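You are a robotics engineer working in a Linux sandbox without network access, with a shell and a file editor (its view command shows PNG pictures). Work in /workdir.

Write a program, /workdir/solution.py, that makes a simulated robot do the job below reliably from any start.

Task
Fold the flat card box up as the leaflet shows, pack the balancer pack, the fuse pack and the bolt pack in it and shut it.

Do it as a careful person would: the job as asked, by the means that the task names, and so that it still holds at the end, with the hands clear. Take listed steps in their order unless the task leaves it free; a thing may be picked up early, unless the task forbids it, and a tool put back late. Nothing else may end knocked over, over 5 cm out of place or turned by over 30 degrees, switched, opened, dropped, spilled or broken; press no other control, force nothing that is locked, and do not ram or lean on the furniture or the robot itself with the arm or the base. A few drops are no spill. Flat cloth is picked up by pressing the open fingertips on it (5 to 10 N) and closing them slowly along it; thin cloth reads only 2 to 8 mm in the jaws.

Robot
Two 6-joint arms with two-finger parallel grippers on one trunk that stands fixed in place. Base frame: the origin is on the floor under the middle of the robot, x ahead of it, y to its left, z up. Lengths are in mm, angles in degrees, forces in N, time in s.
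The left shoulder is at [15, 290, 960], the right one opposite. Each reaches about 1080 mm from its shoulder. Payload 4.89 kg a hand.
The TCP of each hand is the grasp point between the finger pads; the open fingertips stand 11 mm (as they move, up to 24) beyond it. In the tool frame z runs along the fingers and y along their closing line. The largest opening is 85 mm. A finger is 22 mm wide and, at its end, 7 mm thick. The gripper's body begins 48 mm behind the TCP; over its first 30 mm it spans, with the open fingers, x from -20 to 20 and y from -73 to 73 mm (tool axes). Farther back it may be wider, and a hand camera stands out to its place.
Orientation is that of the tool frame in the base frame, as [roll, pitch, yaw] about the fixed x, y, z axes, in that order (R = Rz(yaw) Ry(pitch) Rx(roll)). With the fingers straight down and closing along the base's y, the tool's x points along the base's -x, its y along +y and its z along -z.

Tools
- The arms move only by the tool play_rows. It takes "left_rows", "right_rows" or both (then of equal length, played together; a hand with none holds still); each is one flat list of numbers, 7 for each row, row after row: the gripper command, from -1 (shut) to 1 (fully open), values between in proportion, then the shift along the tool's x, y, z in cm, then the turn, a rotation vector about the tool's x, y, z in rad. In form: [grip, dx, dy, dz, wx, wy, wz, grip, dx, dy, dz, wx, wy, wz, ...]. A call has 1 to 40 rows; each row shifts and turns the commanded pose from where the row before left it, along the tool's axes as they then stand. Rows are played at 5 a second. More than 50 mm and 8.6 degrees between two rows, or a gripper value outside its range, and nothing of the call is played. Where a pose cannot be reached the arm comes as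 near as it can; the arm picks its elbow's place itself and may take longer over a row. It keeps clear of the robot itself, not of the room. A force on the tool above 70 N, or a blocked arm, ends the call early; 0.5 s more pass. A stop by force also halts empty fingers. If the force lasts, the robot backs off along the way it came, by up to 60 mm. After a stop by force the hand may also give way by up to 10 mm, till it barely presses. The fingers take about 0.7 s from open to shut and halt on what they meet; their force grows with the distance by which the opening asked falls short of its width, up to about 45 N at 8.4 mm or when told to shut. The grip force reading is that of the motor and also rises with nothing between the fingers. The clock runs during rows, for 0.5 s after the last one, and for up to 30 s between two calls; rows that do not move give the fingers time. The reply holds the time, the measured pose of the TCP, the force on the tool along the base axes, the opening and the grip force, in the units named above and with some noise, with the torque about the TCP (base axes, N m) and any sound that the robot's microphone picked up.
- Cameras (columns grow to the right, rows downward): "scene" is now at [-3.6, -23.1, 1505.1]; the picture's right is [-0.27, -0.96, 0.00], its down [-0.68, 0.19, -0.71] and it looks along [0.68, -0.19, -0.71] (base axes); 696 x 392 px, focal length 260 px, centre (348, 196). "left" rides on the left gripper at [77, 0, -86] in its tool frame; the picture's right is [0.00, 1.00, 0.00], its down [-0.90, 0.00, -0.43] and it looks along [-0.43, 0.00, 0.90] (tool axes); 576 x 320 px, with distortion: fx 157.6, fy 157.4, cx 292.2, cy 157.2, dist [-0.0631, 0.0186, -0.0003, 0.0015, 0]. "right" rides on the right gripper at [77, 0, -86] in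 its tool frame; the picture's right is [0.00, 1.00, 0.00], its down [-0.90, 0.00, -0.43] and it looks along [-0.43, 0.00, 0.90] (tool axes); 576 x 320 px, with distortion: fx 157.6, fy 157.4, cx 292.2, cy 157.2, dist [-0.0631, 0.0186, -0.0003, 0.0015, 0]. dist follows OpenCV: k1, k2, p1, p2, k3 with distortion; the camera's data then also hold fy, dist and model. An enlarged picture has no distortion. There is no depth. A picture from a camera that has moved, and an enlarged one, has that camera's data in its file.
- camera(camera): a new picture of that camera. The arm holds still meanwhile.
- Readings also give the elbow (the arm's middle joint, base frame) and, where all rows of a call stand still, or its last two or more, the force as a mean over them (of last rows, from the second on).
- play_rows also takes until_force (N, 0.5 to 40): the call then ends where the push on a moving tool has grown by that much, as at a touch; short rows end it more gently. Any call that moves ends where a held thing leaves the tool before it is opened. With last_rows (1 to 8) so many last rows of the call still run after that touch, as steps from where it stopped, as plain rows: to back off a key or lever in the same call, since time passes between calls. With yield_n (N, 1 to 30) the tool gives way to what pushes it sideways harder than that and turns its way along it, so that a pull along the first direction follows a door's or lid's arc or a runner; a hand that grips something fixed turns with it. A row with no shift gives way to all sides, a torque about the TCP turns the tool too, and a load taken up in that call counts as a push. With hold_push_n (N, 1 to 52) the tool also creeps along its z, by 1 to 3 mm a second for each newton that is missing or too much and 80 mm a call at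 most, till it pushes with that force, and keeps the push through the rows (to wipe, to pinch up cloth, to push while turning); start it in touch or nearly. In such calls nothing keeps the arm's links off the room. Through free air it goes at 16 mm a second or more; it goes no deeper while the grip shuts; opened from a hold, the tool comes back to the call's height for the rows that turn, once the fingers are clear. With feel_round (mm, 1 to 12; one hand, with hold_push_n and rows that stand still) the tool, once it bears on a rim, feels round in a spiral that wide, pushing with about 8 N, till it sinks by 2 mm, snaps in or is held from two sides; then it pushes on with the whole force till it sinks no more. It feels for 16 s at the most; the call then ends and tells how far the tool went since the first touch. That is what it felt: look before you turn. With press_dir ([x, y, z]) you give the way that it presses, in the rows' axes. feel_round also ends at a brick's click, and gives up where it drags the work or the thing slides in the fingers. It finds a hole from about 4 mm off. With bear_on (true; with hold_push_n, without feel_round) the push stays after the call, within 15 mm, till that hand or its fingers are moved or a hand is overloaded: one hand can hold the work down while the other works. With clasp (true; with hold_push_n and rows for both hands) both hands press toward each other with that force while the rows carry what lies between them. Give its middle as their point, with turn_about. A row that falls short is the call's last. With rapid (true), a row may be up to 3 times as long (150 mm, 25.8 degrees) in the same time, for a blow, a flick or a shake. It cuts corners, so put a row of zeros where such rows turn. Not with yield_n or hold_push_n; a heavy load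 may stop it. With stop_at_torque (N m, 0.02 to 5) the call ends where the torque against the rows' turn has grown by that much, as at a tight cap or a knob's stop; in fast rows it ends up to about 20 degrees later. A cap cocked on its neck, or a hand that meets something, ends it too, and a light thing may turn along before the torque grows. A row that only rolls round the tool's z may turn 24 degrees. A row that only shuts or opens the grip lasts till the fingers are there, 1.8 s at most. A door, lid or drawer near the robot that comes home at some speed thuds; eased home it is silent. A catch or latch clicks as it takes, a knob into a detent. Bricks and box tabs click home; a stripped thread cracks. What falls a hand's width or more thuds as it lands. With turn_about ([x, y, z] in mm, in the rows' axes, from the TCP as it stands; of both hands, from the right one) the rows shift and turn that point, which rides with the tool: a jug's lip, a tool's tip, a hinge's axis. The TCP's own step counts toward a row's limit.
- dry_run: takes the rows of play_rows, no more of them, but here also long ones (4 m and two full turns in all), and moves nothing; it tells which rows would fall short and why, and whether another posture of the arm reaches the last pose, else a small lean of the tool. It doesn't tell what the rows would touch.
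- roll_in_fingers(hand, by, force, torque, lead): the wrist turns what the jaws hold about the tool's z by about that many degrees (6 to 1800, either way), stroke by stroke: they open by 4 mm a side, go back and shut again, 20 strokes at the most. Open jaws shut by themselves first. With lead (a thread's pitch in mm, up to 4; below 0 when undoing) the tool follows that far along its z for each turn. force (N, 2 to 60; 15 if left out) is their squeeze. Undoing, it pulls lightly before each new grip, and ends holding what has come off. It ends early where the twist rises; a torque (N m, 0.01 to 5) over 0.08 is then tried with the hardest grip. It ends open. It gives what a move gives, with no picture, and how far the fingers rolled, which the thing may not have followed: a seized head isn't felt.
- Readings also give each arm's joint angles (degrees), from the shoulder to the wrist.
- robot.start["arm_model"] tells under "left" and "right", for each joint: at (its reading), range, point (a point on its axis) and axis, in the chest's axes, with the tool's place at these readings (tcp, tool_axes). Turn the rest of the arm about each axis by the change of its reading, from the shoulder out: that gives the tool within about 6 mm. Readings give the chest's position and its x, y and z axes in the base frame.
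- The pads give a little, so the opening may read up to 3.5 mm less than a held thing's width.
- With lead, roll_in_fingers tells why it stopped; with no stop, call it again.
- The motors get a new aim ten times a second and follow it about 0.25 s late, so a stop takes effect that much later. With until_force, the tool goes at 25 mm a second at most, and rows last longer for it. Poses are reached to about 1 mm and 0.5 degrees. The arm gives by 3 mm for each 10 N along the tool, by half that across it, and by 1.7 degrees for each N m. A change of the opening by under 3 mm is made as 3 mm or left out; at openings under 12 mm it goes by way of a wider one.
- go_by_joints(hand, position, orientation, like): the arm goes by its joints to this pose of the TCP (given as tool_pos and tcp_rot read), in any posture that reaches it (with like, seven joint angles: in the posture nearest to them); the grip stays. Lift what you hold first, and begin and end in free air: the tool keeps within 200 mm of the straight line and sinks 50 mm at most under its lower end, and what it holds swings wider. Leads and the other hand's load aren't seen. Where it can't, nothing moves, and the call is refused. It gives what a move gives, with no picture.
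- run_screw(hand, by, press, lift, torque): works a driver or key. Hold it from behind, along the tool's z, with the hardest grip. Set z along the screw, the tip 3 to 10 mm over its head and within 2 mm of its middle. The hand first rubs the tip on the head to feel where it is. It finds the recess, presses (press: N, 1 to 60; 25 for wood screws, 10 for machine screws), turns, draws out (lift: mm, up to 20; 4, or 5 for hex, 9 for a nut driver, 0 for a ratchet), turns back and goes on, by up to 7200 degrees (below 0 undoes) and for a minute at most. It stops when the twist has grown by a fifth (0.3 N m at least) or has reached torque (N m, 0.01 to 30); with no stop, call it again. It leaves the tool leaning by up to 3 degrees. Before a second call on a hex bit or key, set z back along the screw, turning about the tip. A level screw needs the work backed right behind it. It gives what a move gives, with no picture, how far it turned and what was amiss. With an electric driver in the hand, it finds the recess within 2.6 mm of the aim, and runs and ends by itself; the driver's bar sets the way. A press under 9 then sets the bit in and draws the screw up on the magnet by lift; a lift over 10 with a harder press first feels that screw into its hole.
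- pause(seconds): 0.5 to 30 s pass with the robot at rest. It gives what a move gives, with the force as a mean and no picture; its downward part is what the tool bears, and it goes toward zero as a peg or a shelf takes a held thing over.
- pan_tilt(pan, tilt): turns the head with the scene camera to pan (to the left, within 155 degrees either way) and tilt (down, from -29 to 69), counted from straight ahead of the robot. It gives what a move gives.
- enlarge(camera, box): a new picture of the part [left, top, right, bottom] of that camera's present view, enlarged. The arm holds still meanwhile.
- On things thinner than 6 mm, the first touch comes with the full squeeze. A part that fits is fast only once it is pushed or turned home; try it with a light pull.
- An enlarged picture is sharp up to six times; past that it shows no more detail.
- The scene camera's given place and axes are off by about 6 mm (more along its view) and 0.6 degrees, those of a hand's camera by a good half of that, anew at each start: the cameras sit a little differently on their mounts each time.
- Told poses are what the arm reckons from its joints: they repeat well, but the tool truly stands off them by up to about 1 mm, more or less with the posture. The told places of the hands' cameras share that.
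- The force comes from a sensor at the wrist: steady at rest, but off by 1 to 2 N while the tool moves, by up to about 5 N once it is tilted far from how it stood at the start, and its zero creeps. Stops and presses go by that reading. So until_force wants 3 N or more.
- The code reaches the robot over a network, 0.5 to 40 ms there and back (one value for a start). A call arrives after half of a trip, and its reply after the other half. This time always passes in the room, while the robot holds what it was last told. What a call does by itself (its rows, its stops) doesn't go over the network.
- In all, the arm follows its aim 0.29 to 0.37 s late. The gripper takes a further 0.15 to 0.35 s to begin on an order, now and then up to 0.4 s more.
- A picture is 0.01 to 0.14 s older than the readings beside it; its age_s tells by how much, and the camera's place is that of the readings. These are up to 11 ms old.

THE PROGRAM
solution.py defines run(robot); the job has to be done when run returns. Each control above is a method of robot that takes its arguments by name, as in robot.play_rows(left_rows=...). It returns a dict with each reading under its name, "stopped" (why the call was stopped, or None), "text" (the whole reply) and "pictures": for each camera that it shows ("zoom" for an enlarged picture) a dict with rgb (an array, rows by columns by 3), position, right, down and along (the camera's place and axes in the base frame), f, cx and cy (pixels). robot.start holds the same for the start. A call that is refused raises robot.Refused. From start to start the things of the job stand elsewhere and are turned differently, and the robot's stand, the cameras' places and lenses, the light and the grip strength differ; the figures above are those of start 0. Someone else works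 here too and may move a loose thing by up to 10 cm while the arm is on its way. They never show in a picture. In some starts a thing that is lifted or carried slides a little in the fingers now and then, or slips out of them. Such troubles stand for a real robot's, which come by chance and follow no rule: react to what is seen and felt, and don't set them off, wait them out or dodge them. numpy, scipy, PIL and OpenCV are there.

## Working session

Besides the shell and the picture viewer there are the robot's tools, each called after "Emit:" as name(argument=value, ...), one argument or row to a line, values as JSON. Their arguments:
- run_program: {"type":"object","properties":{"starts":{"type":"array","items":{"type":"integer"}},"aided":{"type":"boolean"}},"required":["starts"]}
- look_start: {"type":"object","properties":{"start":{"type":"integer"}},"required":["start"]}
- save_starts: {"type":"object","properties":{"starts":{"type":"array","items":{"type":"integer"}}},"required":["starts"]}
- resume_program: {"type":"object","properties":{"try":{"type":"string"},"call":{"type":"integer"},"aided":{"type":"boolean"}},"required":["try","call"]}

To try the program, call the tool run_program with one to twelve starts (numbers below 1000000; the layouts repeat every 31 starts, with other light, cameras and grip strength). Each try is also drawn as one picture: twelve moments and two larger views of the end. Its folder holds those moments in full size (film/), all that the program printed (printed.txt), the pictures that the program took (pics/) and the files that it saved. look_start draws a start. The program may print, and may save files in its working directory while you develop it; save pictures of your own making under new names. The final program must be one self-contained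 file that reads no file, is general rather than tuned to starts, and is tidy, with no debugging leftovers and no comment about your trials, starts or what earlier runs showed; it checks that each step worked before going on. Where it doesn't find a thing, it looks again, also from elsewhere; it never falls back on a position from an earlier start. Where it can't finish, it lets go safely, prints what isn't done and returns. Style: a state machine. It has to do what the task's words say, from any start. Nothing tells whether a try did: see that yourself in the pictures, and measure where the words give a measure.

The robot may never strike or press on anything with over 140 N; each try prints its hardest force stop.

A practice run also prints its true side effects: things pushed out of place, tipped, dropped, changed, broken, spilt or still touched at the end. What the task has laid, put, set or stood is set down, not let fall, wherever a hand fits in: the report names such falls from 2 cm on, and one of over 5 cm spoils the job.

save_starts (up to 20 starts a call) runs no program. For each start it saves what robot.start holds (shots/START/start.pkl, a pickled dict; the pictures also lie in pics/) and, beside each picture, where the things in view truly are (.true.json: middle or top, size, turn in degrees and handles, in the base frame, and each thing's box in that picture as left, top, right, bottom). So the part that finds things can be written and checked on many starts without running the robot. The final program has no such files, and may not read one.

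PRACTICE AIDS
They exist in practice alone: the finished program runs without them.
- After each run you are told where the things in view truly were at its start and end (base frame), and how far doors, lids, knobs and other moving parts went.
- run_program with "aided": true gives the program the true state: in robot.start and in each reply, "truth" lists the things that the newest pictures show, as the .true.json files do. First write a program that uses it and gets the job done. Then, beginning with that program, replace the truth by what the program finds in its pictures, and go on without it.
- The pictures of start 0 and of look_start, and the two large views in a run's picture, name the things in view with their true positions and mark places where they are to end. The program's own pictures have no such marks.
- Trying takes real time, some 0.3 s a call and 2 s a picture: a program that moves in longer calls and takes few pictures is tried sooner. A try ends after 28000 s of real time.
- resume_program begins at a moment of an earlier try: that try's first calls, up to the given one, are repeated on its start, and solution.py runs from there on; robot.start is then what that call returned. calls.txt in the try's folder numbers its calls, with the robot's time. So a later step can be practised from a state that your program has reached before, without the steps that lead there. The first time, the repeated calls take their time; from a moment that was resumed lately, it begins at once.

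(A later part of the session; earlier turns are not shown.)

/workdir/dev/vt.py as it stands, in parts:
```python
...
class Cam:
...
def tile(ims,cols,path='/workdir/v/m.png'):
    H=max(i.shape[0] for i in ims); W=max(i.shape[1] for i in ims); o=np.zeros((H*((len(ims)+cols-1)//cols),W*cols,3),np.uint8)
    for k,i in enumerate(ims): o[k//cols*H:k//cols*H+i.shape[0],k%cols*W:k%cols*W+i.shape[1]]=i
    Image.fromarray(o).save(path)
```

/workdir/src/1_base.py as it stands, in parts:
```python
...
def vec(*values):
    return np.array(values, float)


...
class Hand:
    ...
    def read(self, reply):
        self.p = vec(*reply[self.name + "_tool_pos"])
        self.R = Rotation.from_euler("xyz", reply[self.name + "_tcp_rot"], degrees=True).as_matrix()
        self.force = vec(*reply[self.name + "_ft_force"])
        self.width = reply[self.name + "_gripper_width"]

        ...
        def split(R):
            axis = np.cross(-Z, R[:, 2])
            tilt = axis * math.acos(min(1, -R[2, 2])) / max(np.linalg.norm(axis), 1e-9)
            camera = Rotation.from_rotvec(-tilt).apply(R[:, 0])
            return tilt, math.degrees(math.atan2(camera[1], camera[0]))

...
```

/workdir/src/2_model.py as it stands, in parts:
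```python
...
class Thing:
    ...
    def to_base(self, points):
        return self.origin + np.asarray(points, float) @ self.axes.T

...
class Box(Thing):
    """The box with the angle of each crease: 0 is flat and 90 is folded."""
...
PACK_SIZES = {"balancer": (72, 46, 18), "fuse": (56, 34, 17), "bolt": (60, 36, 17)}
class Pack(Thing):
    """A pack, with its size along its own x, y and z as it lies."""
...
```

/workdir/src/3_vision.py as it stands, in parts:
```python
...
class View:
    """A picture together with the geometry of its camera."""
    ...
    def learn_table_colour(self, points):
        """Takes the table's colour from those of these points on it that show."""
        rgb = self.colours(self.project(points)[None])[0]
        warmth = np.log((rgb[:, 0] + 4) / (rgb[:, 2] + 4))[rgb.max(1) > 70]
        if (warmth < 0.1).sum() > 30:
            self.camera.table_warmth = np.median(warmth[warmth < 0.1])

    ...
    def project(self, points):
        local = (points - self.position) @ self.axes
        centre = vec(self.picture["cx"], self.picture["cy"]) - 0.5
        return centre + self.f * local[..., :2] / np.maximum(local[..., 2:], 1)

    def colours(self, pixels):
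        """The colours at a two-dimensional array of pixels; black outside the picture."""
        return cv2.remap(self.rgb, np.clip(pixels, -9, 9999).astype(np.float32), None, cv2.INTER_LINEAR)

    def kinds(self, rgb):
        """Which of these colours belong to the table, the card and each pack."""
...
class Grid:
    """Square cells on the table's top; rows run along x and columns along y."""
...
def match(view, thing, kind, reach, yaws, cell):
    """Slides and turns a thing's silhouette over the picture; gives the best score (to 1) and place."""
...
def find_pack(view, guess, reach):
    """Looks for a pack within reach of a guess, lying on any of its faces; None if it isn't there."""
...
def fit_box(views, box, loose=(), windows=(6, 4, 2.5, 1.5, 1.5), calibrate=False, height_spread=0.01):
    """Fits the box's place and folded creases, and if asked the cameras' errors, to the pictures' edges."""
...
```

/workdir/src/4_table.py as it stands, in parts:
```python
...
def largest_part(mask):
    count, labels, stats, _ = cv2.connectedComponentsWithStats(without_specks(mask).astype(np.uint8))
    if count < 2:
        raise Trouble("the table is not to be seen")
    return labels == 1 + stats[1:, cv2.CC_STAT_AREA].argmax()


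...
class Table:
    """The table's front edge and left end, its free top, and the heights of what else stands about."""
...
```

```bash
cd /workdir && sed -n 330,800p src/5_job.py
```

```text
        else:
            height = 115
        first = lever.under(angle - 6, lean)
        self.arms.travel({hand: first._replace(p=first.p + self.box.axes @ lever.out * 16)}, self.above(height))
        self.crease(hand, lambda a: lever.under(a, lean), angle - 6, overbend)
        away = self.box.axes @ lever.out * 20
        self.arms.move({hand: [hand.shifted(away), hand.shifted(away + Z * 65)]})

    def fold_ear(self, hand, name, overbend):
        """Sweeps an upright fingertip round the end of a side, taking the ear with it."""
        outward, onward = PANELS[PANELS[name].parent].out, PANELS[name].out
        hinge = outward * SIDE_X + onward * EAR_Y + Z * 16
        farthest = self.box.to_base(hinge + outward * 55 + onward * 42 + Z * 70)
        R = self.box.axes.T @ hand.lean_to_reach(farthest, self.box.axes @ leaning(0), np.cross(farthest - hand.shoulder, Z))
        tip = finger_points(0) - Z * tip_reach(0)
        tip = tip[tip[:, 2] > -7.5] @ R.T

        def pose_at(angle, gap=0):
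            s, c = sin_cos(angle)
            normal = outward * c + onward * s
            point = hinge + (onward * c - outward * s) * 42 + normal * (HALF_CARD + gap - (tip @ normal).min())
            return self.box.pose(point, R, Z * tip_reach(0))

        self.arms.travel({hand: pose_at(0, 38 + 40 * abs(R[0, 2]))}, self.above(110))
        self.crease(hand, pose_at, 0, overbend)
        self.arms.move({hand: [hand.shifted(Z * 75)]})

    def fold_until(self, names, least, hand, fold):
        """Folds each panel, and again with more overbend while it springs back too far."""
        for extra in (0, 6, 12):
            short = [name for name in names if self.box.angles[name] < least]
            for name in short:
                self.box.angles[name] = max(self.box.angles[name], 0.1)
                fold(name, extra)
            aside = Pose(self.box.to_base((30, PANELS[names[0]].hinge[1] - 170 * hand.side, 140)),
                         self.box.axes @ leaning(-15 * hand.side), 0)
            self.arms.travel({hand: aside}, self.above(115))
            self.look(dict.fromkeys(short, least + 5), names)
            if all(self.box.angles[name] >= least - extra / 3 for name in names):
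                return
        raise Trouble(f"the {' and the '.join(names)} do not stay up")

    def fold_sides(self):
        names = ["near side", "far side"]
        self.look(check=names)
        self.hold(self.left, vec(0, -35, 3), leaning(-35), 40)
        self.fold_until(names, 76, self.right, lambda name, extra: self.fold_up(name, 35, 152 + extra / 2))

    def fold_back_ears(self):
        self.hold(self.left, vec(0, -35, 3), leaning(-35), 40)
        self.fold_until(["far back ear", "near back ear"], 90, self.right,
                        lambda name, extra: self.fold_ear(self.right, name, 164 + extra))

    def fold_front_ears(self):
        self.hand_over()
        self.fold_until(["far front ear", "near front ear"], 78, self.left,
                        lambda name, extra: self.fold_ear(self.left, name, 148 + extra))

    def hand_over(self):
        """The right hand takes over holding the floor."""
        if self.right.bearing is None:
            self.release(self.left)
            self.arms.travel({self.left: Pose(self.box.to_base((20, -170, 130)), self.box.axes @ leaning(-10), 0)},
                             self.above(115))
            self.hold(self.right, vec(0, 50, 3), leaning(38), 35)

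    def close_front(self):
        self.hand_over()
        if self.box.angles["front wall"] < 20:
            self.prebend_front()
        self.roll_front()
        self.lock_front()
        self.look({"near side": 89, "far side": 89, "near front ear": 90, "far front ear": 90}, ["front wall"])
        if self.box.angles["front wall"] < 78:
            self.look({"wall top": 35, "inner wall": 70}, ["front wall"])
            raise Trouble("the front wall sprang open again")
        self.box.angles.update(dict.fromkeys(("front wall", "wall top", "inner wall"), 90.0))

    def prebend_front(self):
        """Cracks the creases at the top of the front wall while the wall still lies flat."""
        for preload in (6, 8, 10):
            lever = Lever(self.box, "inner wall", 0, leaning(0))
            lever.hinge, lever.length = lever.hinge + Y * 3.6, 57.5
            self.pry(self.left, lever, 80, preload)
            self.look({"wall top": 30, "inner wall": 5}, ["wall top"])
            if sum(self.box.angles[name] for name in ("front wall", "wall top", "inner wall")) > 22:
                return
        raise Trouble("the front wall's edge does not come up")

    def roll_front(self):
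        """Raises the front wall, straddles it and closes the jaws, which rolls it over the ears."""
        hand, box = self.left, self.box
        upright = hand.lean_to_reach(box.to_base((0, -50, 40)), box.axes @ leaning(0), box.axes @ Y)
        tilt = box.axes.T @ upright @ leaning(0).T

        def inner(y, z, lean, grip=0, finger=-1):
            return box.pose(vec(0, y, z), tilt @ leaning(-lean), vec(0, finger * grip / 2, tip_reach(grip)), grip)

        def outer(y, z, lean, grip):
            return inner(y, z, lean, grip, 1)

        def round_hinge(angle, radius):
            s, c = sin_cos(angle)
            return FRONT_Y - radius * c, HALF_CARD + radius * s

        if box.angles["front wall"] < 20:
            way = [inner(-200, 40, 50), inner(-190, 14, 50)]
            way += [inner(*round_hinge(a, np.interp(a, (10, 35), (88, 77))), np.interp(a, (40, 110), (50, 25)))
                    for a in np.linspace(10, 110, 20)]
            y, z = round_hinge(110, 77)
            way += [inner(y + grip / 8, z, 20, grip) for grip in np.linspace(0, 46, 8)]
        else:
            way = [outer(*round_hinge(a, 49), 105 - a, 46) for a in np.linspace(box.angles["front wall"] - 12, 85, 10)]
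            self.arms.travel({hand: way[0]}, self.above(115))
        self.arms.move({hand: way}, step=10, still=2)
        self.arms.move({hand: [inner(-35, 66, 20, 46), inner(-33, 55, 20, 46), inner(-32, 36, 15, 46),
                               outer(-76, 20, 0, 46)]}, step=4, twist=3, still=1)
        self.arms.move({hand: [outer(-76, np.interp(grip, (16, 46), (12, 20)), 0, grip) for grip in np.linspace(46, 16, 11)]}, still=4)
        self.arms.move({hand: [outer(-76, 12, 0, grip) for grip in (13, 10)]}, still=3)
        self.box.angles.update(dict.fromkeys(("front wall", "wall top", "inner wall"), 90.0))

    def lock_front(self):
        """Presses on the rolled wall, while the left jaws keep it together, until its tabs click home."""
        left, right, R = self.left, self.right, leaning(60)
        straddle = left.aim

        def pressing(y, z):
            return self.box.pose(vec(52, y, z), R, lowest_tip(R))

        self.arms.lift(right, 85)
        self.arms.move({right: [pressing(-20, 90), pressing(-70, RIM + 10)]}, step=25, still=1)
        right.sync()
        clicks = self.arms.clicks
        for grip, depth in ((7, 13), (3, 17), (0, 20)):
            self.arms.move({left: [straddle._replace(grip=grip)]}, still=5)
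            self.arms.move({right: [pressing(-70, RIM - depth)]}, step=3, still=4)
            self.arms.move({right: [pressing(-70, RIM + 10)]}, step=10)
            if self.arms.clicks >= clicks + 2:
                break
        self.arms.move({left: [straddle._replace(grip=30)], right: [pressing(90, 120)]}, still=2)
        self.arms.move({left: [left.shifted(Z * 75), left.shifted(self.box.axes @ vec(0, -90, 100))]})

    def fold_lid_edges(self):
        self.bring_to(self.table.lid_place(self.box), {self.left: TRAY_HOLD, self.right: (vec(0, 210, 3), leaning(10))})
        self.arms.travel({self.right: Pose(self.box.to_base((100, 330, 130)), self.box.axes @ leaning(20), 0)}, self.above(115))
        self.hold(self.left, vec(0, 170, 3), leaning(-35), 40)
        self.fold_until(["near wing", "far wing"], 88, self.right, lambda name, extra: self.fold_up(name, 31, 162 + extra))
        hand = self.right
        for bend in (100, 108, 116):
            if self.box.angles["flap"] > 43:
                return
            lever = Lever(self.box, "flap", 0, leaning(0))
            if self.box.angles["flap"] < 25:
                self.pry(hand, lever, 75, 7)
            else:
                self.arms.travel({hand: lever.arc(35, lever.length + 14)}, self.above(115))
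            self.arms.move({hand: [lever.arc(15, lever.length + 10, 45)]})
            self.crease(hand, lambda a: lever.arc(a, 34, 45), 20, bend)
            self.arms.move({hand: [lever.arc(30, 70, 35), lever.at(70, 90, 20)]})
            self.look({"flap": 50}, ["flap"])
        raise Trouble("the flap does not stay bent")

    def raise_back_wall(self):
        """Lifts the lid by its overhanging edge, close to the back wall, so that only that crease bends."""
        hand, R = self.right, tool_axes((-0.78, -0.35, -0.5), X)
        self.hold(self.left, *TRAY_HOLD, 35)

        def pose_at(angle, gap=0):
            return self.box.bent({"back wall": angle, "lid": min(angle / 3, 8)}).touching("lid", 70, 76, R, gap)

        if self.box.angles["back wall"] < 30:
            first = pose_at(0, 6)
            outside = self.box.axes @ X * 45
            self.arms.travel({hand: first._replace(p=first.p + outside)}, self.above(115))
            self.arms.move({hand: [first] + [pose_at(a) for a in np.linspace(0, 91, 20)]}, step=20, still=SET_ROWS)
            self.arms.move({hand: [pose_at(a) for a in np.linspace(91, 28, 10)]}, step=25)
            self.arms.move({hand: [hand.shifted(outside * 2), hand.shifted(self.box.axes @ vec(130, 130, 60))]})
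            self.look({"back wall": 45, "lid": 3}, ["back wall"])
        if self.box.angles["back wall"] < 30:
            raise Trouble("the back wall does not stay up")
        self.bring_to(self.table.packing_place(self.box), {self.left: TRAY_HOLD})

    # ------------------------------------------------------------ states: packing

    def carry(self, pack, grasp, place):
        """Takes a pack to a place. If it has been moved or slips, it only finds out where it is now."""
        hand, name = grasp.hand, pack.name
        self.stand_clear(self.right if hand is self.left else self.left)
        self.go(hand, grasp_pose(pack, grasp, grasp.opening, HOVER))
        seen = self.spot(hand, pack, 25)
        if seen and seen.size == pack.size and np.linalg.norm(seen.origin - pack.origin) < 28:
            change = wrap(seen.yaw - pack.yaw, 180)
            self.packs[name] = pack = seen.placed(seen.origin, pack.yaw + change)
            if not self.planner(pack).fits(pack, grasp, grasp.opening):
                return
            if self.pick_up(pack, grasp) and self.set_down(pack, grasp, place):
                pack = place
        else:
            pack = seen or pack
        self.arms.move({hand: [hand.shifted(Z * max(0, self.above(105) - hand.aim.p[2]))]}, still=1)
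        self.find_again(hand, pack)

    def pick_up(self, pack, grasp):
        hand, pose = grasp.hand, grasp_pose(pack, grasp)
        self.arms.move({hand: [grasp_pose(pack, grasp, grasp.opening, 20)]}, step=15, still=1)
        if self.arms.feel(hand, grasp_pose(pack, grasp, grasp.opening), 6, step=5):
            return False
        self.arms.move({hand: [pose._replace(grip=pose.grip - SQUEEZE)]}, still=4)
        hand.loaded = abs(hand.width - pose.grip) < SQUEEZE - 1.2
        if not hand.loaded:
            self.arms.move({hand: [grasp_pose(pack, grasp, grasp.opening)]}, still=3)
        return hand.loaded

    def set_down(self, pack, grasp, place):
        hand = grasp.hand
        start, goal = (grasp_pose(where, grasp, -SQUEEZE) for where in (pack, place))
        way = self.planner(pack).way(hand, start, goal, pack)
        if not way:
            raise Trouble(f"there is no clear way for the {pack.name} pack")
        try:
            self.arms.move({hand: way}, step=25, still=2)
            over = place.placed(place.origin + way[-1].p - goal.p, place.yaw)
            held = hand.width > goal.grip + 1 and (self.spot(hand, over, 25) or over)
            if not held:
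                raise Slipped
            untwist = turn(Z, wrap(place.yaw - held.yaw, 180))
            goal = Pose(place.origin + untwist @ (hand.p - held.origin), untwist @ goal.R, goal.grip)
            hand.sync()
            self.arms.move({hand: [goal._replace(p=vec(*goal.p[:2], hand.p[2])), goal._replace(p=goal.p + Z * 22)]}, step=20)
            self.arms.feel(hand, goal._replace(p=goal.p - Z * 4), 4, step=3)
        except Slipped:
            hand.loaded = False
            return False
        hand.loaded = False
        self.arms.move({hand: [hand.gripping(goal.grip + SQUEEZE + 6)]}, still=3)
        return True

    def find_again(self, hand, pack):
        """Finds a pack: where it should be, else anywhere on the table, else in the box."""
        found = self.spot(hand, pack, 40)
        if not found:
            self.stand_clear()
            view = self.scene.look_at(self.table_corners, 30)
            middle, reach = self.table_corners.mean(0), np.ptp(self.table_corners, axis=0)[:2] / 2 + 20
            found = find_pack(view, pack.placed(middle, 0), reach) or self.look_into_box().get(pack.name)
        if not found:
            raise Trouble(f"the {pack.name} pack is not to be seen")
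        self.packs[pack.name] = found

    def look_into_box(self):
        hand, tip = self.left, self.box.to_base((-20, -10, 110))
        self.stand_clear(self.right)
        R = hand.lean_to_reach(tip, self.box.axes @ leaning(0), np.cross(tip - hand.shoulder, Z))
        self.go(hand, Pose(tip - R[:, 2] * tip_reach(0), R, FULL_GRIP))
        view = self.eyes[hand].look_at(self.box.shapes()[0], 15)
        return {name: find_pack(view, Pack(name, self.box.to_base(Z * 3), 0), 80) for name in PACK_SIZES}

    def park(self, pack, keep_off):
        """Moves a pack to a free place on the table, if there is one."""
        planner = self.planner(pack)
        near = self.table.packing_place(self.box).to_base((0, -100, 0))
        plan = planner.transfer(self.arms.hands, pack, planner.free_places(pack, keep_off, near))
        if plan:
            self.carry(pack, *plan)
        return bool(plan)

    def is_packed(self, pack):
        """Whether it lies flat on the box's floor, clear of where the wings and the flap come in."""
        corners = self.box.to_own(pack.corners())
        return pack.size == PACK_SIZES[pack.name] and (np.abs(corners[:, :2] - (0, 4)) < (80, 58)).all()

    def pack(self):
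        """The balancer pack goes in the middle and the others beside it, all lying front to back."""
        for _ in range(14):
            self.look()
            waiting = [pack for pack in self.packs.values() if not self.is_packed(pack)]
            if not waiting:
                inside = self.look_into_box()
                for name, pack in inside.items():
                    if pack:
                        self.packs[name] = pack
                    else:
                        self.find_again(self.left, self.packs[name])
                if all(pack and self.is_packed(pack) for pack in inside.values()):
                    return
            elif not any(self.stow(pack) for pack in waiting):
                keep_off = self.table.grid.distance(self.table.grid.cover(self.box.shapes())) < 35
                if not any(self.park(pack, keep_off) for pack in waiting):
                    raise Trouble(f"no hand gets at the {waiting[0].name} pack")
        raise Trouble("the packs do not come to lie in the box")

    def stow(self, pack):
        planner = self.planner(pack)
        slots = [pack.placed(self.box.to_base((x, -1, 3)), self.box.yaw + yaw)
                 for x in ((0,) if pack.name == "balancer" else (-52, 52)) for yaw in (90, -90)]
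        slots = [slot for slot in slots if all(np.linalg.norm(slot.origin - other.origin) > 42 for other in planner.others)]
        plan = planner.transfer(self.arms.hands, pack, slots)
        if plan:
            self.carry(pack, *plan)
        return bool(plan)

    # ------------------------------------------------------------ states: shutting

    def shut(self):
        self.stand_clear(self.right)
        self.tip_lid_over()
        self.tuck_flap()
        self.arms.move({self.right: [self.on_lid(a) for a in np.linspace(77, 92, 8)]}, still=SET_ROWS)
        self.arms.move({self.right: [self.right.shifted(self.box.axes @ shift) for shift in (vec(0, 6, 10), vec(0, 60, 150))]}, step=25)
        self.stand_clear()
        self.look({"back wall": 88, "lid": 92, "flap": 88})
        if abs(self.box.angles["back wall"] + self.box.angles["lid"] - 180) > 5:
            raise Trouble("the lid does not stay down")

    def tip_lid_over(self):
        """Pushes the back wall upright and the lid over the box, while the left hand holds the front."""
        left, right = self.left, self.right
        self.hold(left, vec(0, -71, RIM), leaning(-55), 35)

        def pose_at(wall, lid, lean, grip=0, gap=0):
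            return self.box.bent({"back wall": wall, "lid": lid}).touching("lid", 82, 0, leaning(lean), gap, grip, 1)

        wall, lid = self.box.angles["back wall"], self.box.angles["lid"]
        first = pose_at(wall, lid, 72, gap=22)
        self.arms.travel({right: first._replace(p=first.p + self.box.axes @ X * 170)}, 0)
        way = [first] + [pose_at(*state) for state in np.linspace((wall, lid, 72), (89, max(lid, 9), 61), 12)]
        way += [pose_at(89, a, np.interp(a, (9, 60), (61, 30)), np.interp(a, (9, 35), (0, FULL_GRIP)))
                for a in np.linspace(max(lid, 9), 55, 13)]
        self.arms.move({right: way}, step=25, still=2)
        self.arms.lift(left, 24)
        self.arms.move({left: [left.shifted(self.box.axes @ vec(0, -85, 10))], right: [way[-1]]}, step=20)
        self.arms.move({right: [self.on_lid(a) for a in (58, 61, 64)]}, still=2)
        self.look({"back wall": 89, "lid": 64, "flap": self.box.angles["flap"]})

    def on_lid(self, angle):
        """The right hand wide open, one fingertip behind the back wall and the other on the lid."""
        s, c = sin_cos(90 - angle)
        lean = 90 - angle + math.degrees(math.asin((HALF_CARD + 14.5 * c - s) / FULL_GRIP))
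        return self.box.pose(vec(0, BACK_Y + 1, 42), leaning(lean), vec(0, -FULL_GRIP / 2, tip_reach(FULL_GRIP)), FULL_GRIP)

    def tuck_flap(self):
        """The left fingertip bends the flap's edge in past the front wall and guides it down like a shoehorn."""
        left, right, R = self.left, self.right, leaning(-5, 0, -90)
        R = self.box.axes.T @ left.lean_to_reach(self.box.to_base((0, -70, 70)), self.box.axes @ R, self.box.axes @ Y)

        def horn(y, z):
            return self.box.pose(vec(0, y, z), R, vec(-PAD_HALF_WIDTH, 0, tip_reach(0)))

        def flap_edge(angle):
            return self.box.to_own(self.box.bent({"flap": angle}).shapes()[NAMES.index("flap")][1])[1:]

        edges = [flap_edge(a) for a in np.arange(self.box.angles["flap"], 125, 5)]
        way = [horn(y - 2, max(z - 15, RIM + 3)) for y, z in edges if y < -60]
        way.append(horn(-60, RIM + 3))
        self.arms.travel({left: horn(edges[0][0] - 35, edges[0][1] - 15)}, 0)
        self.arms.move({left: way, right: [self.on_lid(65)]}, step=4, still=2)
        self.arms.move({left: way[-1:], right: [self.on_lid(a) for a in (69, 73, 75, 77)]}, step=3, still=2)
        jammed = right.force[2] > 12
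        self.arms.move({left: [horn(-90, RIM + 6), horn(-140, 110)], right: [right.aim]}, step=12)
        if jammed:
            raise Trouble("the flap caught on the front wall")


def run(robot):
    Job(robot).run()
```

```bash
cd /workdir; ls dev; cat dev/vt.py; cat mont.py; cat pr.sh
```

```text
d1.py
d2.py
d3.py
e1.py
e10.py
e11.py
e12.py
e13.py
e14.py
e15.py
e16.py
e17.py
e2.py
e3.py
e4.py
e5.py
e6.py
e7.py
e8.py
e9.py
lib0.py
lib1.py
lib2.py
t1.py
t2.py
vt.py
import pickle,time,sys,glob,json
sys.path.append("/workdir")
from PIL import Image
for f in ('1_base','2_model','3_vision'): exec(open(f'/workdir/src/{f}.py').read())
np.set_printoptions(precision=2,suppress=True,linewidth=200)
class Cam:
    def __init__(s,name): s.name=name; s.error=np.zeros(6); s.spread=vec(3,3,4,.4,.4,.4)*(2 if name=='scene' else 1); s.table_warmth=-.18
def draw(view,box,k=2):
    im=cv2.resize(np.asarray(view.picture['rgb']),None,fx=k,fy=k,interpolation=cv2.INTER_CUBIC).copy(); e=Edges(view,box,5); m,s=e.misses(1.5)
    for p,mm,ss in zip(view.project(e.points),m,s): cv2.circle(im,tuple(int(v*16) for v in (p+.5)*k-.5),20,(0,255,0) if abs(mm)<1.2 and ss>.2 else (255,0,0),-1,cv2.LINE_AA,4)
    return im
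def camof(p,hands):
    for n,(q,R,w) in hands.items():
        if np.linalg.norm(p['position']-q)<200: return n
    return 'scene'
def tile(ims,cols,path='/workdir/v/m.png'):
    H=max(i.shape[0] for i in ims); W=max(i.shape[1] for i in ims); o=np.zeros((H*((len(ims)+cols-1)//cols),W*cols,3),np.uint8)
    for k,i in enumerate(ims): o[k//cols*H:k//cols*H+i.shape[0],k%cols*W:k%cols*W+i.shape[1]]=i
    Image.fromarray(o).save(path)
import sys,glob,os
from PIL import Image, ImageDraw
# mont.py RUN cols [scale] [first last]
d=sorted(glob.glob(f'/workdir/runs/{sys.argv[1]}*'))[-1] if sys.argv[1]!='-' else sorted(glob.glob('/workdir/runs/*'))[-1]
cols=int(sys.argv[2]); W=int(sys.argv[3]) if len(sys.argv)>3 else 576
fs=[f for f in sorted(glob.glob(d+'/pics/*.png')) if not os.path.basename(f).startswith('000')]
if len(sys.argv)>4: fs=eval('fs['+sys.argv[4]+']') if ':' in sys.argv[4] else [fs[int(i)] for i in sys.argv[4].split(',')]
H=int(W*0.56); o=Image.new('RGB',(W*cols,H*((len(fs)+cols-1)//cols)))
for k,f in enumerate(fs):
    im=Image.open(f).convert('RGB').resize((W,H),Image.LANCZOS); ImageDraw.Draw(im).text((3,3),os.path.basename(f)[:-4],fill=(255,0,0)); o.paste(im,((k%cols)*W,(k//cols)*H))
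o.save('/workdir/v/m.png'); print(d,len(fs))
#!/bin/bash
cd /workdir; cat $(ls -d runs/*|tail -1)/printed.txt | grep -v 'STOP stopped in row.*changed by as much' | cut -c1-${1:-260}
```

```bash
cd /workdir && cat dev/e17.py; cat dev/lib2.py | head -150
```

```text
def run(robot):
    b=Bot(robot); b.T['flat card box']={'centre':(697,-150,741)}
    B=truebox(b)
    def look():
        zs(b,B.p(0,0,60),130); print('    a,l,f,w,w,e,e',[b.T[k]['now'] for k in ('back wall','lid','lid flap','right lid wing','left lid wing','right back ear','left back ear') if k in b.T],b.T['flat card box']['centre'],b.T['flat card box']['tilt'])
    def top(l):
        e=90-l; s,c=sc(e); ln=e+np.degrees(np.arcsin((1.5+14.5*c-1.0*s)/85)); R=lean(ln)
        return (B.p(A(0,75.2,42)-R@A(0,-42.5,11)),B.R@R,85)
    def tip(y,z,ln):
        R,c=paddle(-Y,1,Y*0,ln); return (B.p(A(0,y,z)-R@c),B.R@R,0)
    b.move(left=[tip(-125,85,5)],right=[top(66)],step=20,still=1); look()
    b.move(left=[tip(-100,80,5),tip(-85,68,5),tip(-76,62,5)],right=[top(66)],step=4,still=1,say='bend'); look()
    b.move(left=[tip(-60,61,5)],right=[top(66)],step=3,still=1,say='tuck'); look()
    b.move(left=[(None,None)],right=[top(l) for l in (73,75,77)],step=3,still=1,say='tuck'); look()
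    b.move(left=[tip(-90,64,5),tip(-130,110,20)],right=[(None,None)],step=10); look()
    b.move(right=[top(l) for l in np.linspace(77,94,8)],step=20,still=25,say='shut'); look()
    b.move(right=[(b.cmd['right'][0]+B.d(0,6,10),None),(b.cmd['right'][0]+B.d(0,40,150),None)],step=20); look()
    for i in range(2): b.r.pause(seconds=20); look()
PAN={'front':('floor',(0,-74.1),(0,-1),55,(-94,94)),'top':('front',(0,-129.1),(0,-1),7,(-90,90)),'inner':('top',(0,-136.1),(0,-1),54,(-87,87)),
     'back':('floor',(0,74.2),(0,1),55,(-92,92)),'lid':('back',(0,129.2),(0,1),137.9,(-88.5,88.5)),'flap':('lid',(0,267.1),(0,1),46,(-76,76))}
for s,n in ((1,'near'),(-1,'far')):
    PAN[n+' side']=('floor',(91.4*s,0),(s,0),55,(-70.7,70.7))
    PAN[n+' wing']=('lid',(87*s,205),(s,0),46.5,(-45,45))
    for t,m in ((1,' back ear'),(-1,' front ear')): PAN[n+m]=(n+' side',(120*s,70.7*t),(0,t),60,(-25,25))
def place(name,ang):
    if name=='floor': return np.eye(3),np.zeros(3)
    par,h,o,L,w=PAN[name]; R,t=place(par,ang); h=A(*h,1.5); Q=rot(np.cross(A(*o,0),Z),ang.get(name,0))
    return R@Q,t+R@(h-Q@h)
def panel(name,ang):
    par,h,o,L,w=PAN[name]; R,t=place(name,ang); o=A(*o,0)
    return t+R@A(*h,1.5),R@np.c_[o,np.abs(np.cross(Z,o)),-Z],L,w
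def fingers(g=0):
    t=tipz(g); k=g/2; P=[]
    for line in ([(11,k+6.5,t),(11,k+6.5,t-36)],[(11,k,t),(11,k,t-36)],[(7,k+12.5,t-7),(7,k+30,t-44),(6,62,-65)],[(19.5,k+8,t-44),(19.5,20,-90)]):
        for a,c in zip(line,line[1:]): P+=list(np.linspace(a,c,37))
    return np.concatenate([np.array(P)*(x,y,1) for x in (1,-1) for y in (1,-1)])
FING=fingers()
def touch(B,name,ang,u,v,R,gap=0,g=0,f=0):
    o,F,L,w=panel(name,ang); P=fingers(g) if g else FING
    if f: P=P[P[:,1]*f>0]
    p=o+F@A(u,v,0)-R@A(0,f*g/2,tipz(g))
    q=(p+P@R.T-o)@F
    on=(q[:,0]<L)&(q[:,1]>w[0])&(q[:,1]<w[1])
    if not on.any(): on=P[:,2]>tipz(g)-1
    return (B.p(p+F[:,2]*(1.5+gap-q[on,2].min())),B.R@R,g)
```

```bash
cd /workdir && cat dev/d1.py; ls shots/9 shots/9/pics; python3 -c "
import json
t=json.load(open('shots/9/pics/000_scene.true.json'))
print(type(t), t.keys() if isinstance(t,dict) else '')
for x in (t['things'] if isinstance(t,dict) and 'things' in t else t): print(str(x)[:330])
"; ls runs | tail -8; ls runs/038*; head -5 runs/038*/calls.txt | cut -c1-200; nproc; free -g
```

```text
import pickle
def run(robot):
    A=Arms(robot); L,Rr=A.hands; log=[]
    def keep(tag,r):
        k=list(r['pictures'])[0]; log.append((tag,r['pictures'][k],r.get('truth'),{h.name:(h.p,h.R,h.width) for h in A.hands})); return r
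    def proj(pic,P):
        d=np.asarray(P)-pic['position']; z=d@pic['along']; return np.stack([pic['cx']+pic['f']*(d@pic['right'])/z,pic['cy']+pic['f']*(d@pic['down'])/z],-1)
    mount={h.name:{k:(h.R.T@(v-h.p*(k=='position')) if k in('position','right','down','along') else v) for k,v in robot.start['pictures'][h.name].items()} for h in A.hands}
    def zoom(tag,cam,P):
        if cam=='scene': pic=wide
        else:
            h=L if cam=='left' else Rr
            pic={k:(h.R@v+h.p*(k=='position') if k in('position','right','down','along') else v) for k,v in mount[cam].items()}
        uv=proj(pic,P); H,W=pic['rgb'].shape[:2]; b=[*np.clip(uv.min(0),0,(W,H)),*np.clip(uv.max(0),0,(W,H))]
        r=keep(tag,robot.enlarge(camera=cam,box=[float(v) for v in b])); pass
        return {t['name']:t for t in r['truth']}
    D=turn(Z,180)@leaning(0)
    rest={L:Pose(vec(480,300,1000),D,0),Rr:Pose(vec(400,-540,1000),D,85)}
    A.travel(rest,1000)
    wide=keep('wide',robot.camera(camera='scene'))['pictures']['scene']
    T=zoom('table','scene',[(x,y,740) for x in (540,1200) for y in (130,-720)])
    def boxpose(T):
        c=vec(*T['flat card box']['centre']); 
        return c-Z,T['flat card box']['yaw']
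    def corners(c,yaw): return [c+turn(Z,yaw)@vec(x,y,0) for x in(-165,165) for y in (-210,330)]
    c,yaw=boxpose(T); B=turn(Z,yaw)
    zoom('blank','scene',corners(c,yaw))
    for h,spots in ((Rr,((60,0,80),(60,150,-80))),(L,((110,-130,80),(130,-90,-80)))):
        for x,y,roll in spots:
            p=c+B@vec(x,y,150); R=h.lean_to_reach(p,B@leaning(0,0,roll),np.cross(p-h.shoulder,Z))
            A.travel({h:Pose(p,R,85)},900)
            zoom('cal',h.name,corners(c,yaw))
        if h is L:
            for n in ('balancer pack','bolt pack'):
                p=vec(*T[n]['centre'])+Z*90; R=h.lean_to_reach(p,D,np.cross(p-h.shoulder,Z)) if np.linalg.norm((p-h.shoulder)[:2])<1040 else None
                if R is None: continue
                A.travel({h:Pose(p-24*R[:,2],R,85)},880); zoom('pack',h.name,[p+vec(x,y,-95) for x in(-120,120) for y in (-120,120)])
        A.travel({h:rest[h]},900)
    # drag test: straight toward the robot and square
    p=c+B@vec(0,40,0); R=Rr.lean_to_reach(p,B@leaning(0),B@Y); o=R@lowest_tip(R,85)
    A.travel({Rr:Pose(p+Z*8-o,R,85)},860)
    A.move({Rr:[Pose(p-Z*8-o,R,85)]},step=4,still=2); print('F',Rr.force)
    G=turn(Z,wrap(180-yaw)); c2=c+vec(-50,-30,0)
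    A.move({Rr:[Pose(c2+G@(Rr.aim.p-c),G@R,85)]},step=15,twist=4,still=2); print('F',Rr.force)
    A.lift(Rr,40); A.travel({Rr:rest[Rr]},900)
    c3,y3=boxpose(zoom('blank2','scene',corners(c2,180))); print('DRAG',c,yaw%360,'->',c3-c,y3%360)
    pickle.dump(log,open('log.pkl','wb'))
shots/9:
pics
start.pkl

shots/9/pics:
000_left.json
000_left.png
000_left.true.json
000_right.json
000_right.png
000_right.true.json
000_scene.json
000_scene.png
000_scene.true.json
<class 'dict'> dict_keys(['time_s', 'things'])
{'name': 'flat card box', 'centre': [741.0, -273.0, 741.0], 'size': [183.0, 148.0, 3.0], 'yaw': -177.0, 'tilt': 0, 'foot_top_z': [740.0, 743.0], 'box': [360, 188, 410, 226]}
{'name': 'balancer pack', 'centre': [1004.0, 16.0, 749.0], 'size': [72.0, 46.0, 18.0], 'yaw': 147.0, 'tilt': 0, 'foot_top_z': [740.0, 758.0], 'box': [298, 163, 316, 177]}
{'name': 'flat card box inside', 'top': [741.0, -275.0, 743.0], 'size': [156.0, 111.0], 'yaw': -177.0}
{'name': 'fuse pack', 'centre': [975.0, -87.0, 748.0], 'size': [56.0, 34.0, 17.0], 'yaw': -7.0, 'tilt': 0, 'foot_top_z': [740.0, 757.0], 'box': [326, 166, 334, 177]}
{'name': 'bolt pack', 'centre': [786.0, 66.0, 748.0], 'size': [60.0, 36.0, 17.0], 'yaw': -43.0, 'tilt': 0, 'foot_top_z': [740.0, 757.0], 'box': [287, 197, 305, 213]}
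{'name': 'flat card box right lid wing', 'centre': [646.0, -481.0, 741.0], 'handles': [[628.0, -495.0, 741.0]], 'moves': 'turns', 'axis': [-0.06, 1.0, 0.0], 'pivot': [666.0, -477.0, 741.0], 'now': 0.0, 'shut_open': [90.0, 0.0], 'box': [425, 212, 457, 224]}
{'name': 'flat card box right back ear', 'centre': [628.0, -380.0, 741.0], 'handles': [[634.0, -403.0, 741.0]], 'moves': 'turns', 'axis': [-1.0, -0.06, 0.0], 'pivot': [626.0, -351.0, 741.0], 'now': 0.0, 'shut_open': [90.0, 0.0], 'box': [410, 218, 429, 231]}
{'name': 'flat card box lid', 'centre': [753.0, -471.0, 741.0], 'moves': 'turns', 'axis': [-1.0, -0.06, 0.0], 'pivot': [749.0, -402.0, 741.0], 'now': -0.0, 'shut_open': [90.0, 0.0], 'box': [407, 183, 457, 217]}
{'name': 'flat card box back wall', 'centre': [747.0, -375.0, 741.0], 'moves': 'turns', 'axis': [-1.0, -0.06, 0.0], 'pivot': [745.0, -347.0, 741.0], 'now': -0.0, 'shut_open': [90.0, 0.0], 'box': [395, 187, 424, 220]}
{'name': 'flat card box lid flap', 'centre': [759.0, -563.0, 741.0], 'handles': [[759.0, -579.0, 741.0]], 'moves': 'turns', 'axis': [-1.0, -0.06, 0.0], 'pivot': [757.0, -540.0, 741.0], 'now': 0.0, 'shut_open': [90.0, 0.0], 'box': [438, 184, 466, 211]}
{'name': 'flat card box right side', 'centre': [622.0, -280.0, 741.0], 'moves': 'turns', 'axis': [-0.06, 1.0, 0.0], 'pivot': [650.0, -279.0, 741.0], 'now': -0.0, 'shut_open': [90.0, 0.0], 'box': [373, 220, 415, 238]}
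{'name': 'flat card box left lid wing', 'centre': [861.0, -468.0, 741.0], 'handles': [[880.0, -480.0, 741.0]], 'moves': 'turns', 'axis': [0.06, -1.0, 0.0], 'pivot': [840.0, -466.0, 741.0], 'now': 0.0, 'shut_open': [90.0, 0.0], 'box': [408, 177, 435, 187]}
{'name': 'flat card box left back ear', 'centre': [866.0, -366.0, 741.0], 'handles': [[856.0, -389.0, 741.0]], 'moves': 'turns', 'axis': [-1.0, -0.06, 0.0], 'pivot': [865.0, -337.0, 741.0], 'now': 0.0, 'shut_open': [90.0, 0.0], 'box': [390, 179, 407, 188]}
{'name': 'flat card box left side', 'centre': [860.0, -266.0, 741.0], 'moves': 'turns', 'axis': [0.06, -1.0, 0.0], 'pivot': [832.0, -268.0, 741.0], 'now': -0.0, 'shut_open': [90.0, 0.0], 'box': [358, 180, 393, 193]}
{'name': 'flat card box right front ear', 'centre': [616.0, -181.0, 741.0], 'handles': [[619.0, -158.0, 741.0]], 'moves': 'turns', 'axis': [1.0, 0.06, 0.0], 'pivot': [617.0, -210.0, 741.0], 'now': -0.0, 'shut_open': [90.0, 0.0], 'box': [357, 226, 377, 239]}
{'name': 'flat card box front wall', 'centre': [735.0, -172.0, 741.0], 'moves': 'turns', 'axis': [1.0, 0.06, 0.0], 'pivot': [737.0, -199.0, 741.0], 'now': -0.0, 'shut_open': [90.0, 0.0], 'box': [347, 193, 372, 229]}
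035_start8
036_start10
036_start19
036_start2
036_start6
036_start8
037_start19
038_start19
calls.txt
film
film.png
pics
printed.txt
solution.py
1 2.9 s play_rows
2 3.0 s camera
3 3.0 s enlarge
4 3.0 s enlarge
5 6.9 s play_rows
2
               total        used        free      shared  buff/cache   available
Mem:               3           0           3           0           0           3
Swap:              0           0           0
```

```bash
cd /workdir && cat > build.sh <<'EOF'
#!/bin/bash
# build.sh [extra dev files...]
cd /workdir; cat src/1_base.py src/2_model.py src/3_vision.py src/4_table.py src/5_job.py "$@" > solution.py; python3 -m py_compile solution.py && wc -l solution.py
EOF
chmod +x build.sh; ./build.sh; python3 -c "import pyflakes" ; cat > dev/layouts.py <<'EOF'
exec(open('/workdir/dev/vt.py').read())
exec(open('/workdir/src/4_table.py').read())
def truth(n):
    T={}
    for c in ('left','right','scene'):
        for t in json.load(open(f'/workdir/shots/{n}/pics/000_{c}.true.json'))['things']: T[t['name']]=t
    return T
if __name__=='__main__':
    for n in range(20):
        T=truth(n); s=pickle.load(open(f'/workdir/shots/{n}/start.pkl','rb'))
        b=T['flat card box']; box=Box(vec(*b['centre'][:2],740),b['yaw'])
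        packs=[Pack(k,vec(*T[k+' pack']['centre'][:2],740),T[k+' pack']['yaw']) for k in PACK_SIZES if k+' pack' in T]
        v=View(Cam('scene'),s['pictures']['scene']); v.learn_table_colour(box.to_base([(175 * c, 60 + 290 * s, 0) for s, c in map(sin_cos, range(360))]))
        t=Table(v,box,packs)
        print(n,'E %.1f slope %.2f L %.0f'%(t.front-200*t.slope,np.degrees(t.slope),t.left_end),b['centre'][:2],b['yaw']%360,[(p.name[:2],*p.origin[:2].astype(int).tolist(),int(p.yaw)) for p in packs],[(k,T[k]['centre']) for k in T if 'leaflet' in k])
EOF
python3 dev/layouts.py
```

```text
1519 solution.py
0 E 562.0 slope -0.00 L 91 [752.0, -297.0] 147.0 [('ba', 889, -6, 141), ('fu', 934, -94, -33), ('bo', 717, -8, 142)] []
1 E 674.0 slope 0.00 L 50 [820.0, -302.0] 153.0 [('ba', 1019, -111, 92), ('fu', 878, -76, 11), ('bo', 815, -11, -5)] []
2 E 561.0 slope -0.00 L 91 [715.0, -257.0] 201.0 [('ba', 639, 29, -158), ('fu', 761, 38, 116), ('bo', 914, -130, -67)] []
3 E 665.0 slope 0.00 L -5 [803.0, -397.0] 168.0 [('ba', 1030, -114, 178), ('fu', 895, -150, -39), ('bo', 771, -126, -60)] []
4 E 626.7 slope 0.70 L 96 [752.0, -304.0] 176.0 [('ba', 960, -14, 12), ('fu', 696, -24, -53), ('bo', 845, 25, -100)] []
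5 E 677.0 slope -0.00 L 103 [843.0, -273.0] 185.0 [('ba', 902, -20, -155), ('fu', 754, 9, 64), ('bo', 849, 62, -157)] []
6 E 674.3 slope -0.42 L 34 [867.0, -354.0] 185.0 [('ba', 724, -151, 58), ('fu', 964, -93, 147), ('bo', 779, -11, -172)] []
7 E 557.8 slope -0.95 L 82 [764.0, -314.0] 171.0 [('ba', 702, 15, -179), ('fu', 604, 33, 105), ('bo', 799, -1, 109)] []
8 E 708.0 slope 0.00 L -7 [874.0, -387.0] 156.0 [('ba', 903, -93, 82), ('fu', 802, -168, -167), ('bo', 797, -70, 141)] []
9 E 619.0 slope 0.00 L 99 [741.0, -273.0] 183.0 [('ba', 1004, 16, 147), ('fu', 975, -87, -7), ('bo', 786, 66, -43)] []
10 E 650.0 slope 0.00 L 90 [820.0, -282.0] 189.0 [('ba', 944, 20, 87), ('fu', 838, 4, 135), ('bo', 962, -80, 29)] []
11 E 683.0 slope 0.00 L 33 [829.0, -357.0] 169.0 [('ba', 959, -31, 13), ('fu', 748, -50, -67), ('bo', 739, -119, 178)] []
12 E 630.0 slope 0.00 L 40 [760.0, -228.0] 182.0 [('ba', 940, -14, 29), ('fu', 835, 14, -106), ('bo', 958, -131, 30)] []
13 E 670.0 slope 0.00 L -4 [836.0, -356.0] 192.0 [('ba', 965, -103, 28), ('fu', 857, -70, -169), ('bo', 750, -41, -113)] []
14 E 559.0 slope 0.00 L -614 [725.0, -300.0] 193.0 [('ba', 632, -31, -58), ('fu', 988, -154, 34), ('bo', 744, -49, -8)] []
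15 E 620.0 slope -0.00 L -8 [782.0, -412.0] 168.0 [('ba', 988, -58, -20), ('fu', 882, -154, 109), ('bo', 783, -159, 55)] []
16 E 623.0 slope 0.00 L 100 [785.0, -260.0] 156.0 [('ba', 1008, -123, -15), ('fu', 833, 5, 74), ('bo', 679, 47, -28)] []
17 E 613.0 slope 0.00 L 43 [815.0, -309.0] 179.0 [('ba', 782, -17, -92), ('fu', 867, -28, -73), ('bo', 1016, -77, 96)] []
18 E 625.8 slope -0.41 L 82 [834.0, -310.0] 173.0 [('ba', 974, -29, -45), ('fu', 819, 57, 113), ('bo', 737, 27, 65)] []
19 E 661.0 slope 0.00 L 108 [827.0, -224.0] 145.0 [('ba', 830, 72, -86), ('fu', 730, -1, -105), ('bo', 970, -20, -82)] []Traceback (most recent call last):
  File "<string>", line 1, in <module>
    import pyflakes
ModuleNotFoundError: No module named 'pyflakes'
```

```bash
cd /workdir && cat > dev/t3.py <<'EOF'
exec(open('/workdir/dev/layouts.py').read().split("if __name__")[0])
ims=[]
for n in (2,10,19):
    log=pickle.load(open(f'/workdir/runs/036_start{n}/log.pkl','rb')); T=truth(n)
    pic=[l for l in log if l[0]=='table'][0][1]; wide=log[0][1]
    cam=Cam('scene'); t0=time.time()
    w=View(cam,wide); score,box=match(w,Box(vec(850,-200,740),180),'card',vec(400,700),range(0,360,6),8)
    w.learn_table_colour(box.to_base([(175 * c, 60 + 290 * s, 0) for s, c in map(sin_cos, range(360))]))
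    print(n,'wide',round(score,2),box.origin,box.yaw,T['flat card box']['centre'],T['flat card box']['yaw']%360,round(time.time()-t0,1),cam.table_warmth)
    grid = Grid(box.origin - 700, box.origin + 700, box.origin[2], 8)
    top = grid.points[largest_part(w.kinds(w.colours(w.project(grid.points)))["table"])]
    low, high = np.percentile(top, (0.3, 99.7), axis=0); print(low,high)
    v=View(cam,pic); packs=[]
    for k in PACK_SIZES:
        t0=time.time(); p=find_pack(v,Pack(k,(low+high)/2,0),(high-low)[:2]/2+20); packs.append(p)
        print('  ',k,p and (p.origin,p.yaw,p.size),T[k+' pack']['centre'],T[k+' pack']['yaw']%180,round(time.time()-t0,1))
    _,box=match(v,box,'card',24,box.yaw+np.arange(-5,6),3); print(fit_box([v],box),box.origin,box.yaw)
    t=Table(v,box,packs); print('  E',t.front,np.degrees(t.slope),t.left_end)
    rgb=v.colours(v.project(t.grid.points)).astype(np.uint8); o=rgb.copy(); o[t.heights>0]=(255,200,0); o[t.heights>100]=(255,0,0); o[t.room>45]=(0,200,0)
    ims.append(cv2.resize(np.concatenate([rgb,(o//2+rgb//2)])[::-1,::-1],None,fx=1.3,fy=1.3))
tile(ims,3)
EOF
python3 dev/t3.py
```

```text
2 wide 0.77 [ 706. -252.  740.] 198 [715.0, -257.0, 741.0] 201.0 0.1 -0.21512166
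[ 558. -760.  740.] [1094.   -340.35  740.  ]
   balancer None [639.0, 29.0, 749.0] 22.0 0.1
   fuse None [761.0, 38.0, 748.0] 116.0 0.1
   bolt (array([ 951., -574.,  740.]), np.float64(91.5), (60, 36, 17)) [914.0, -130.0, 748.0] 113.0 0.1
0.9328666 [ 708.94 -255.24  740.  ] 200.54961110834034Traceback (most recent call last):
  File "/workdir/dev/t3.py", line 18, in <module>
    t=Table(v,box,packs); print('  E',t.front,np.degrees(t.slope),t.left_end)
  File "<string>", line 26, in __init__
AttributeError: 'NoneType' object has no attribute 'shapes'
```

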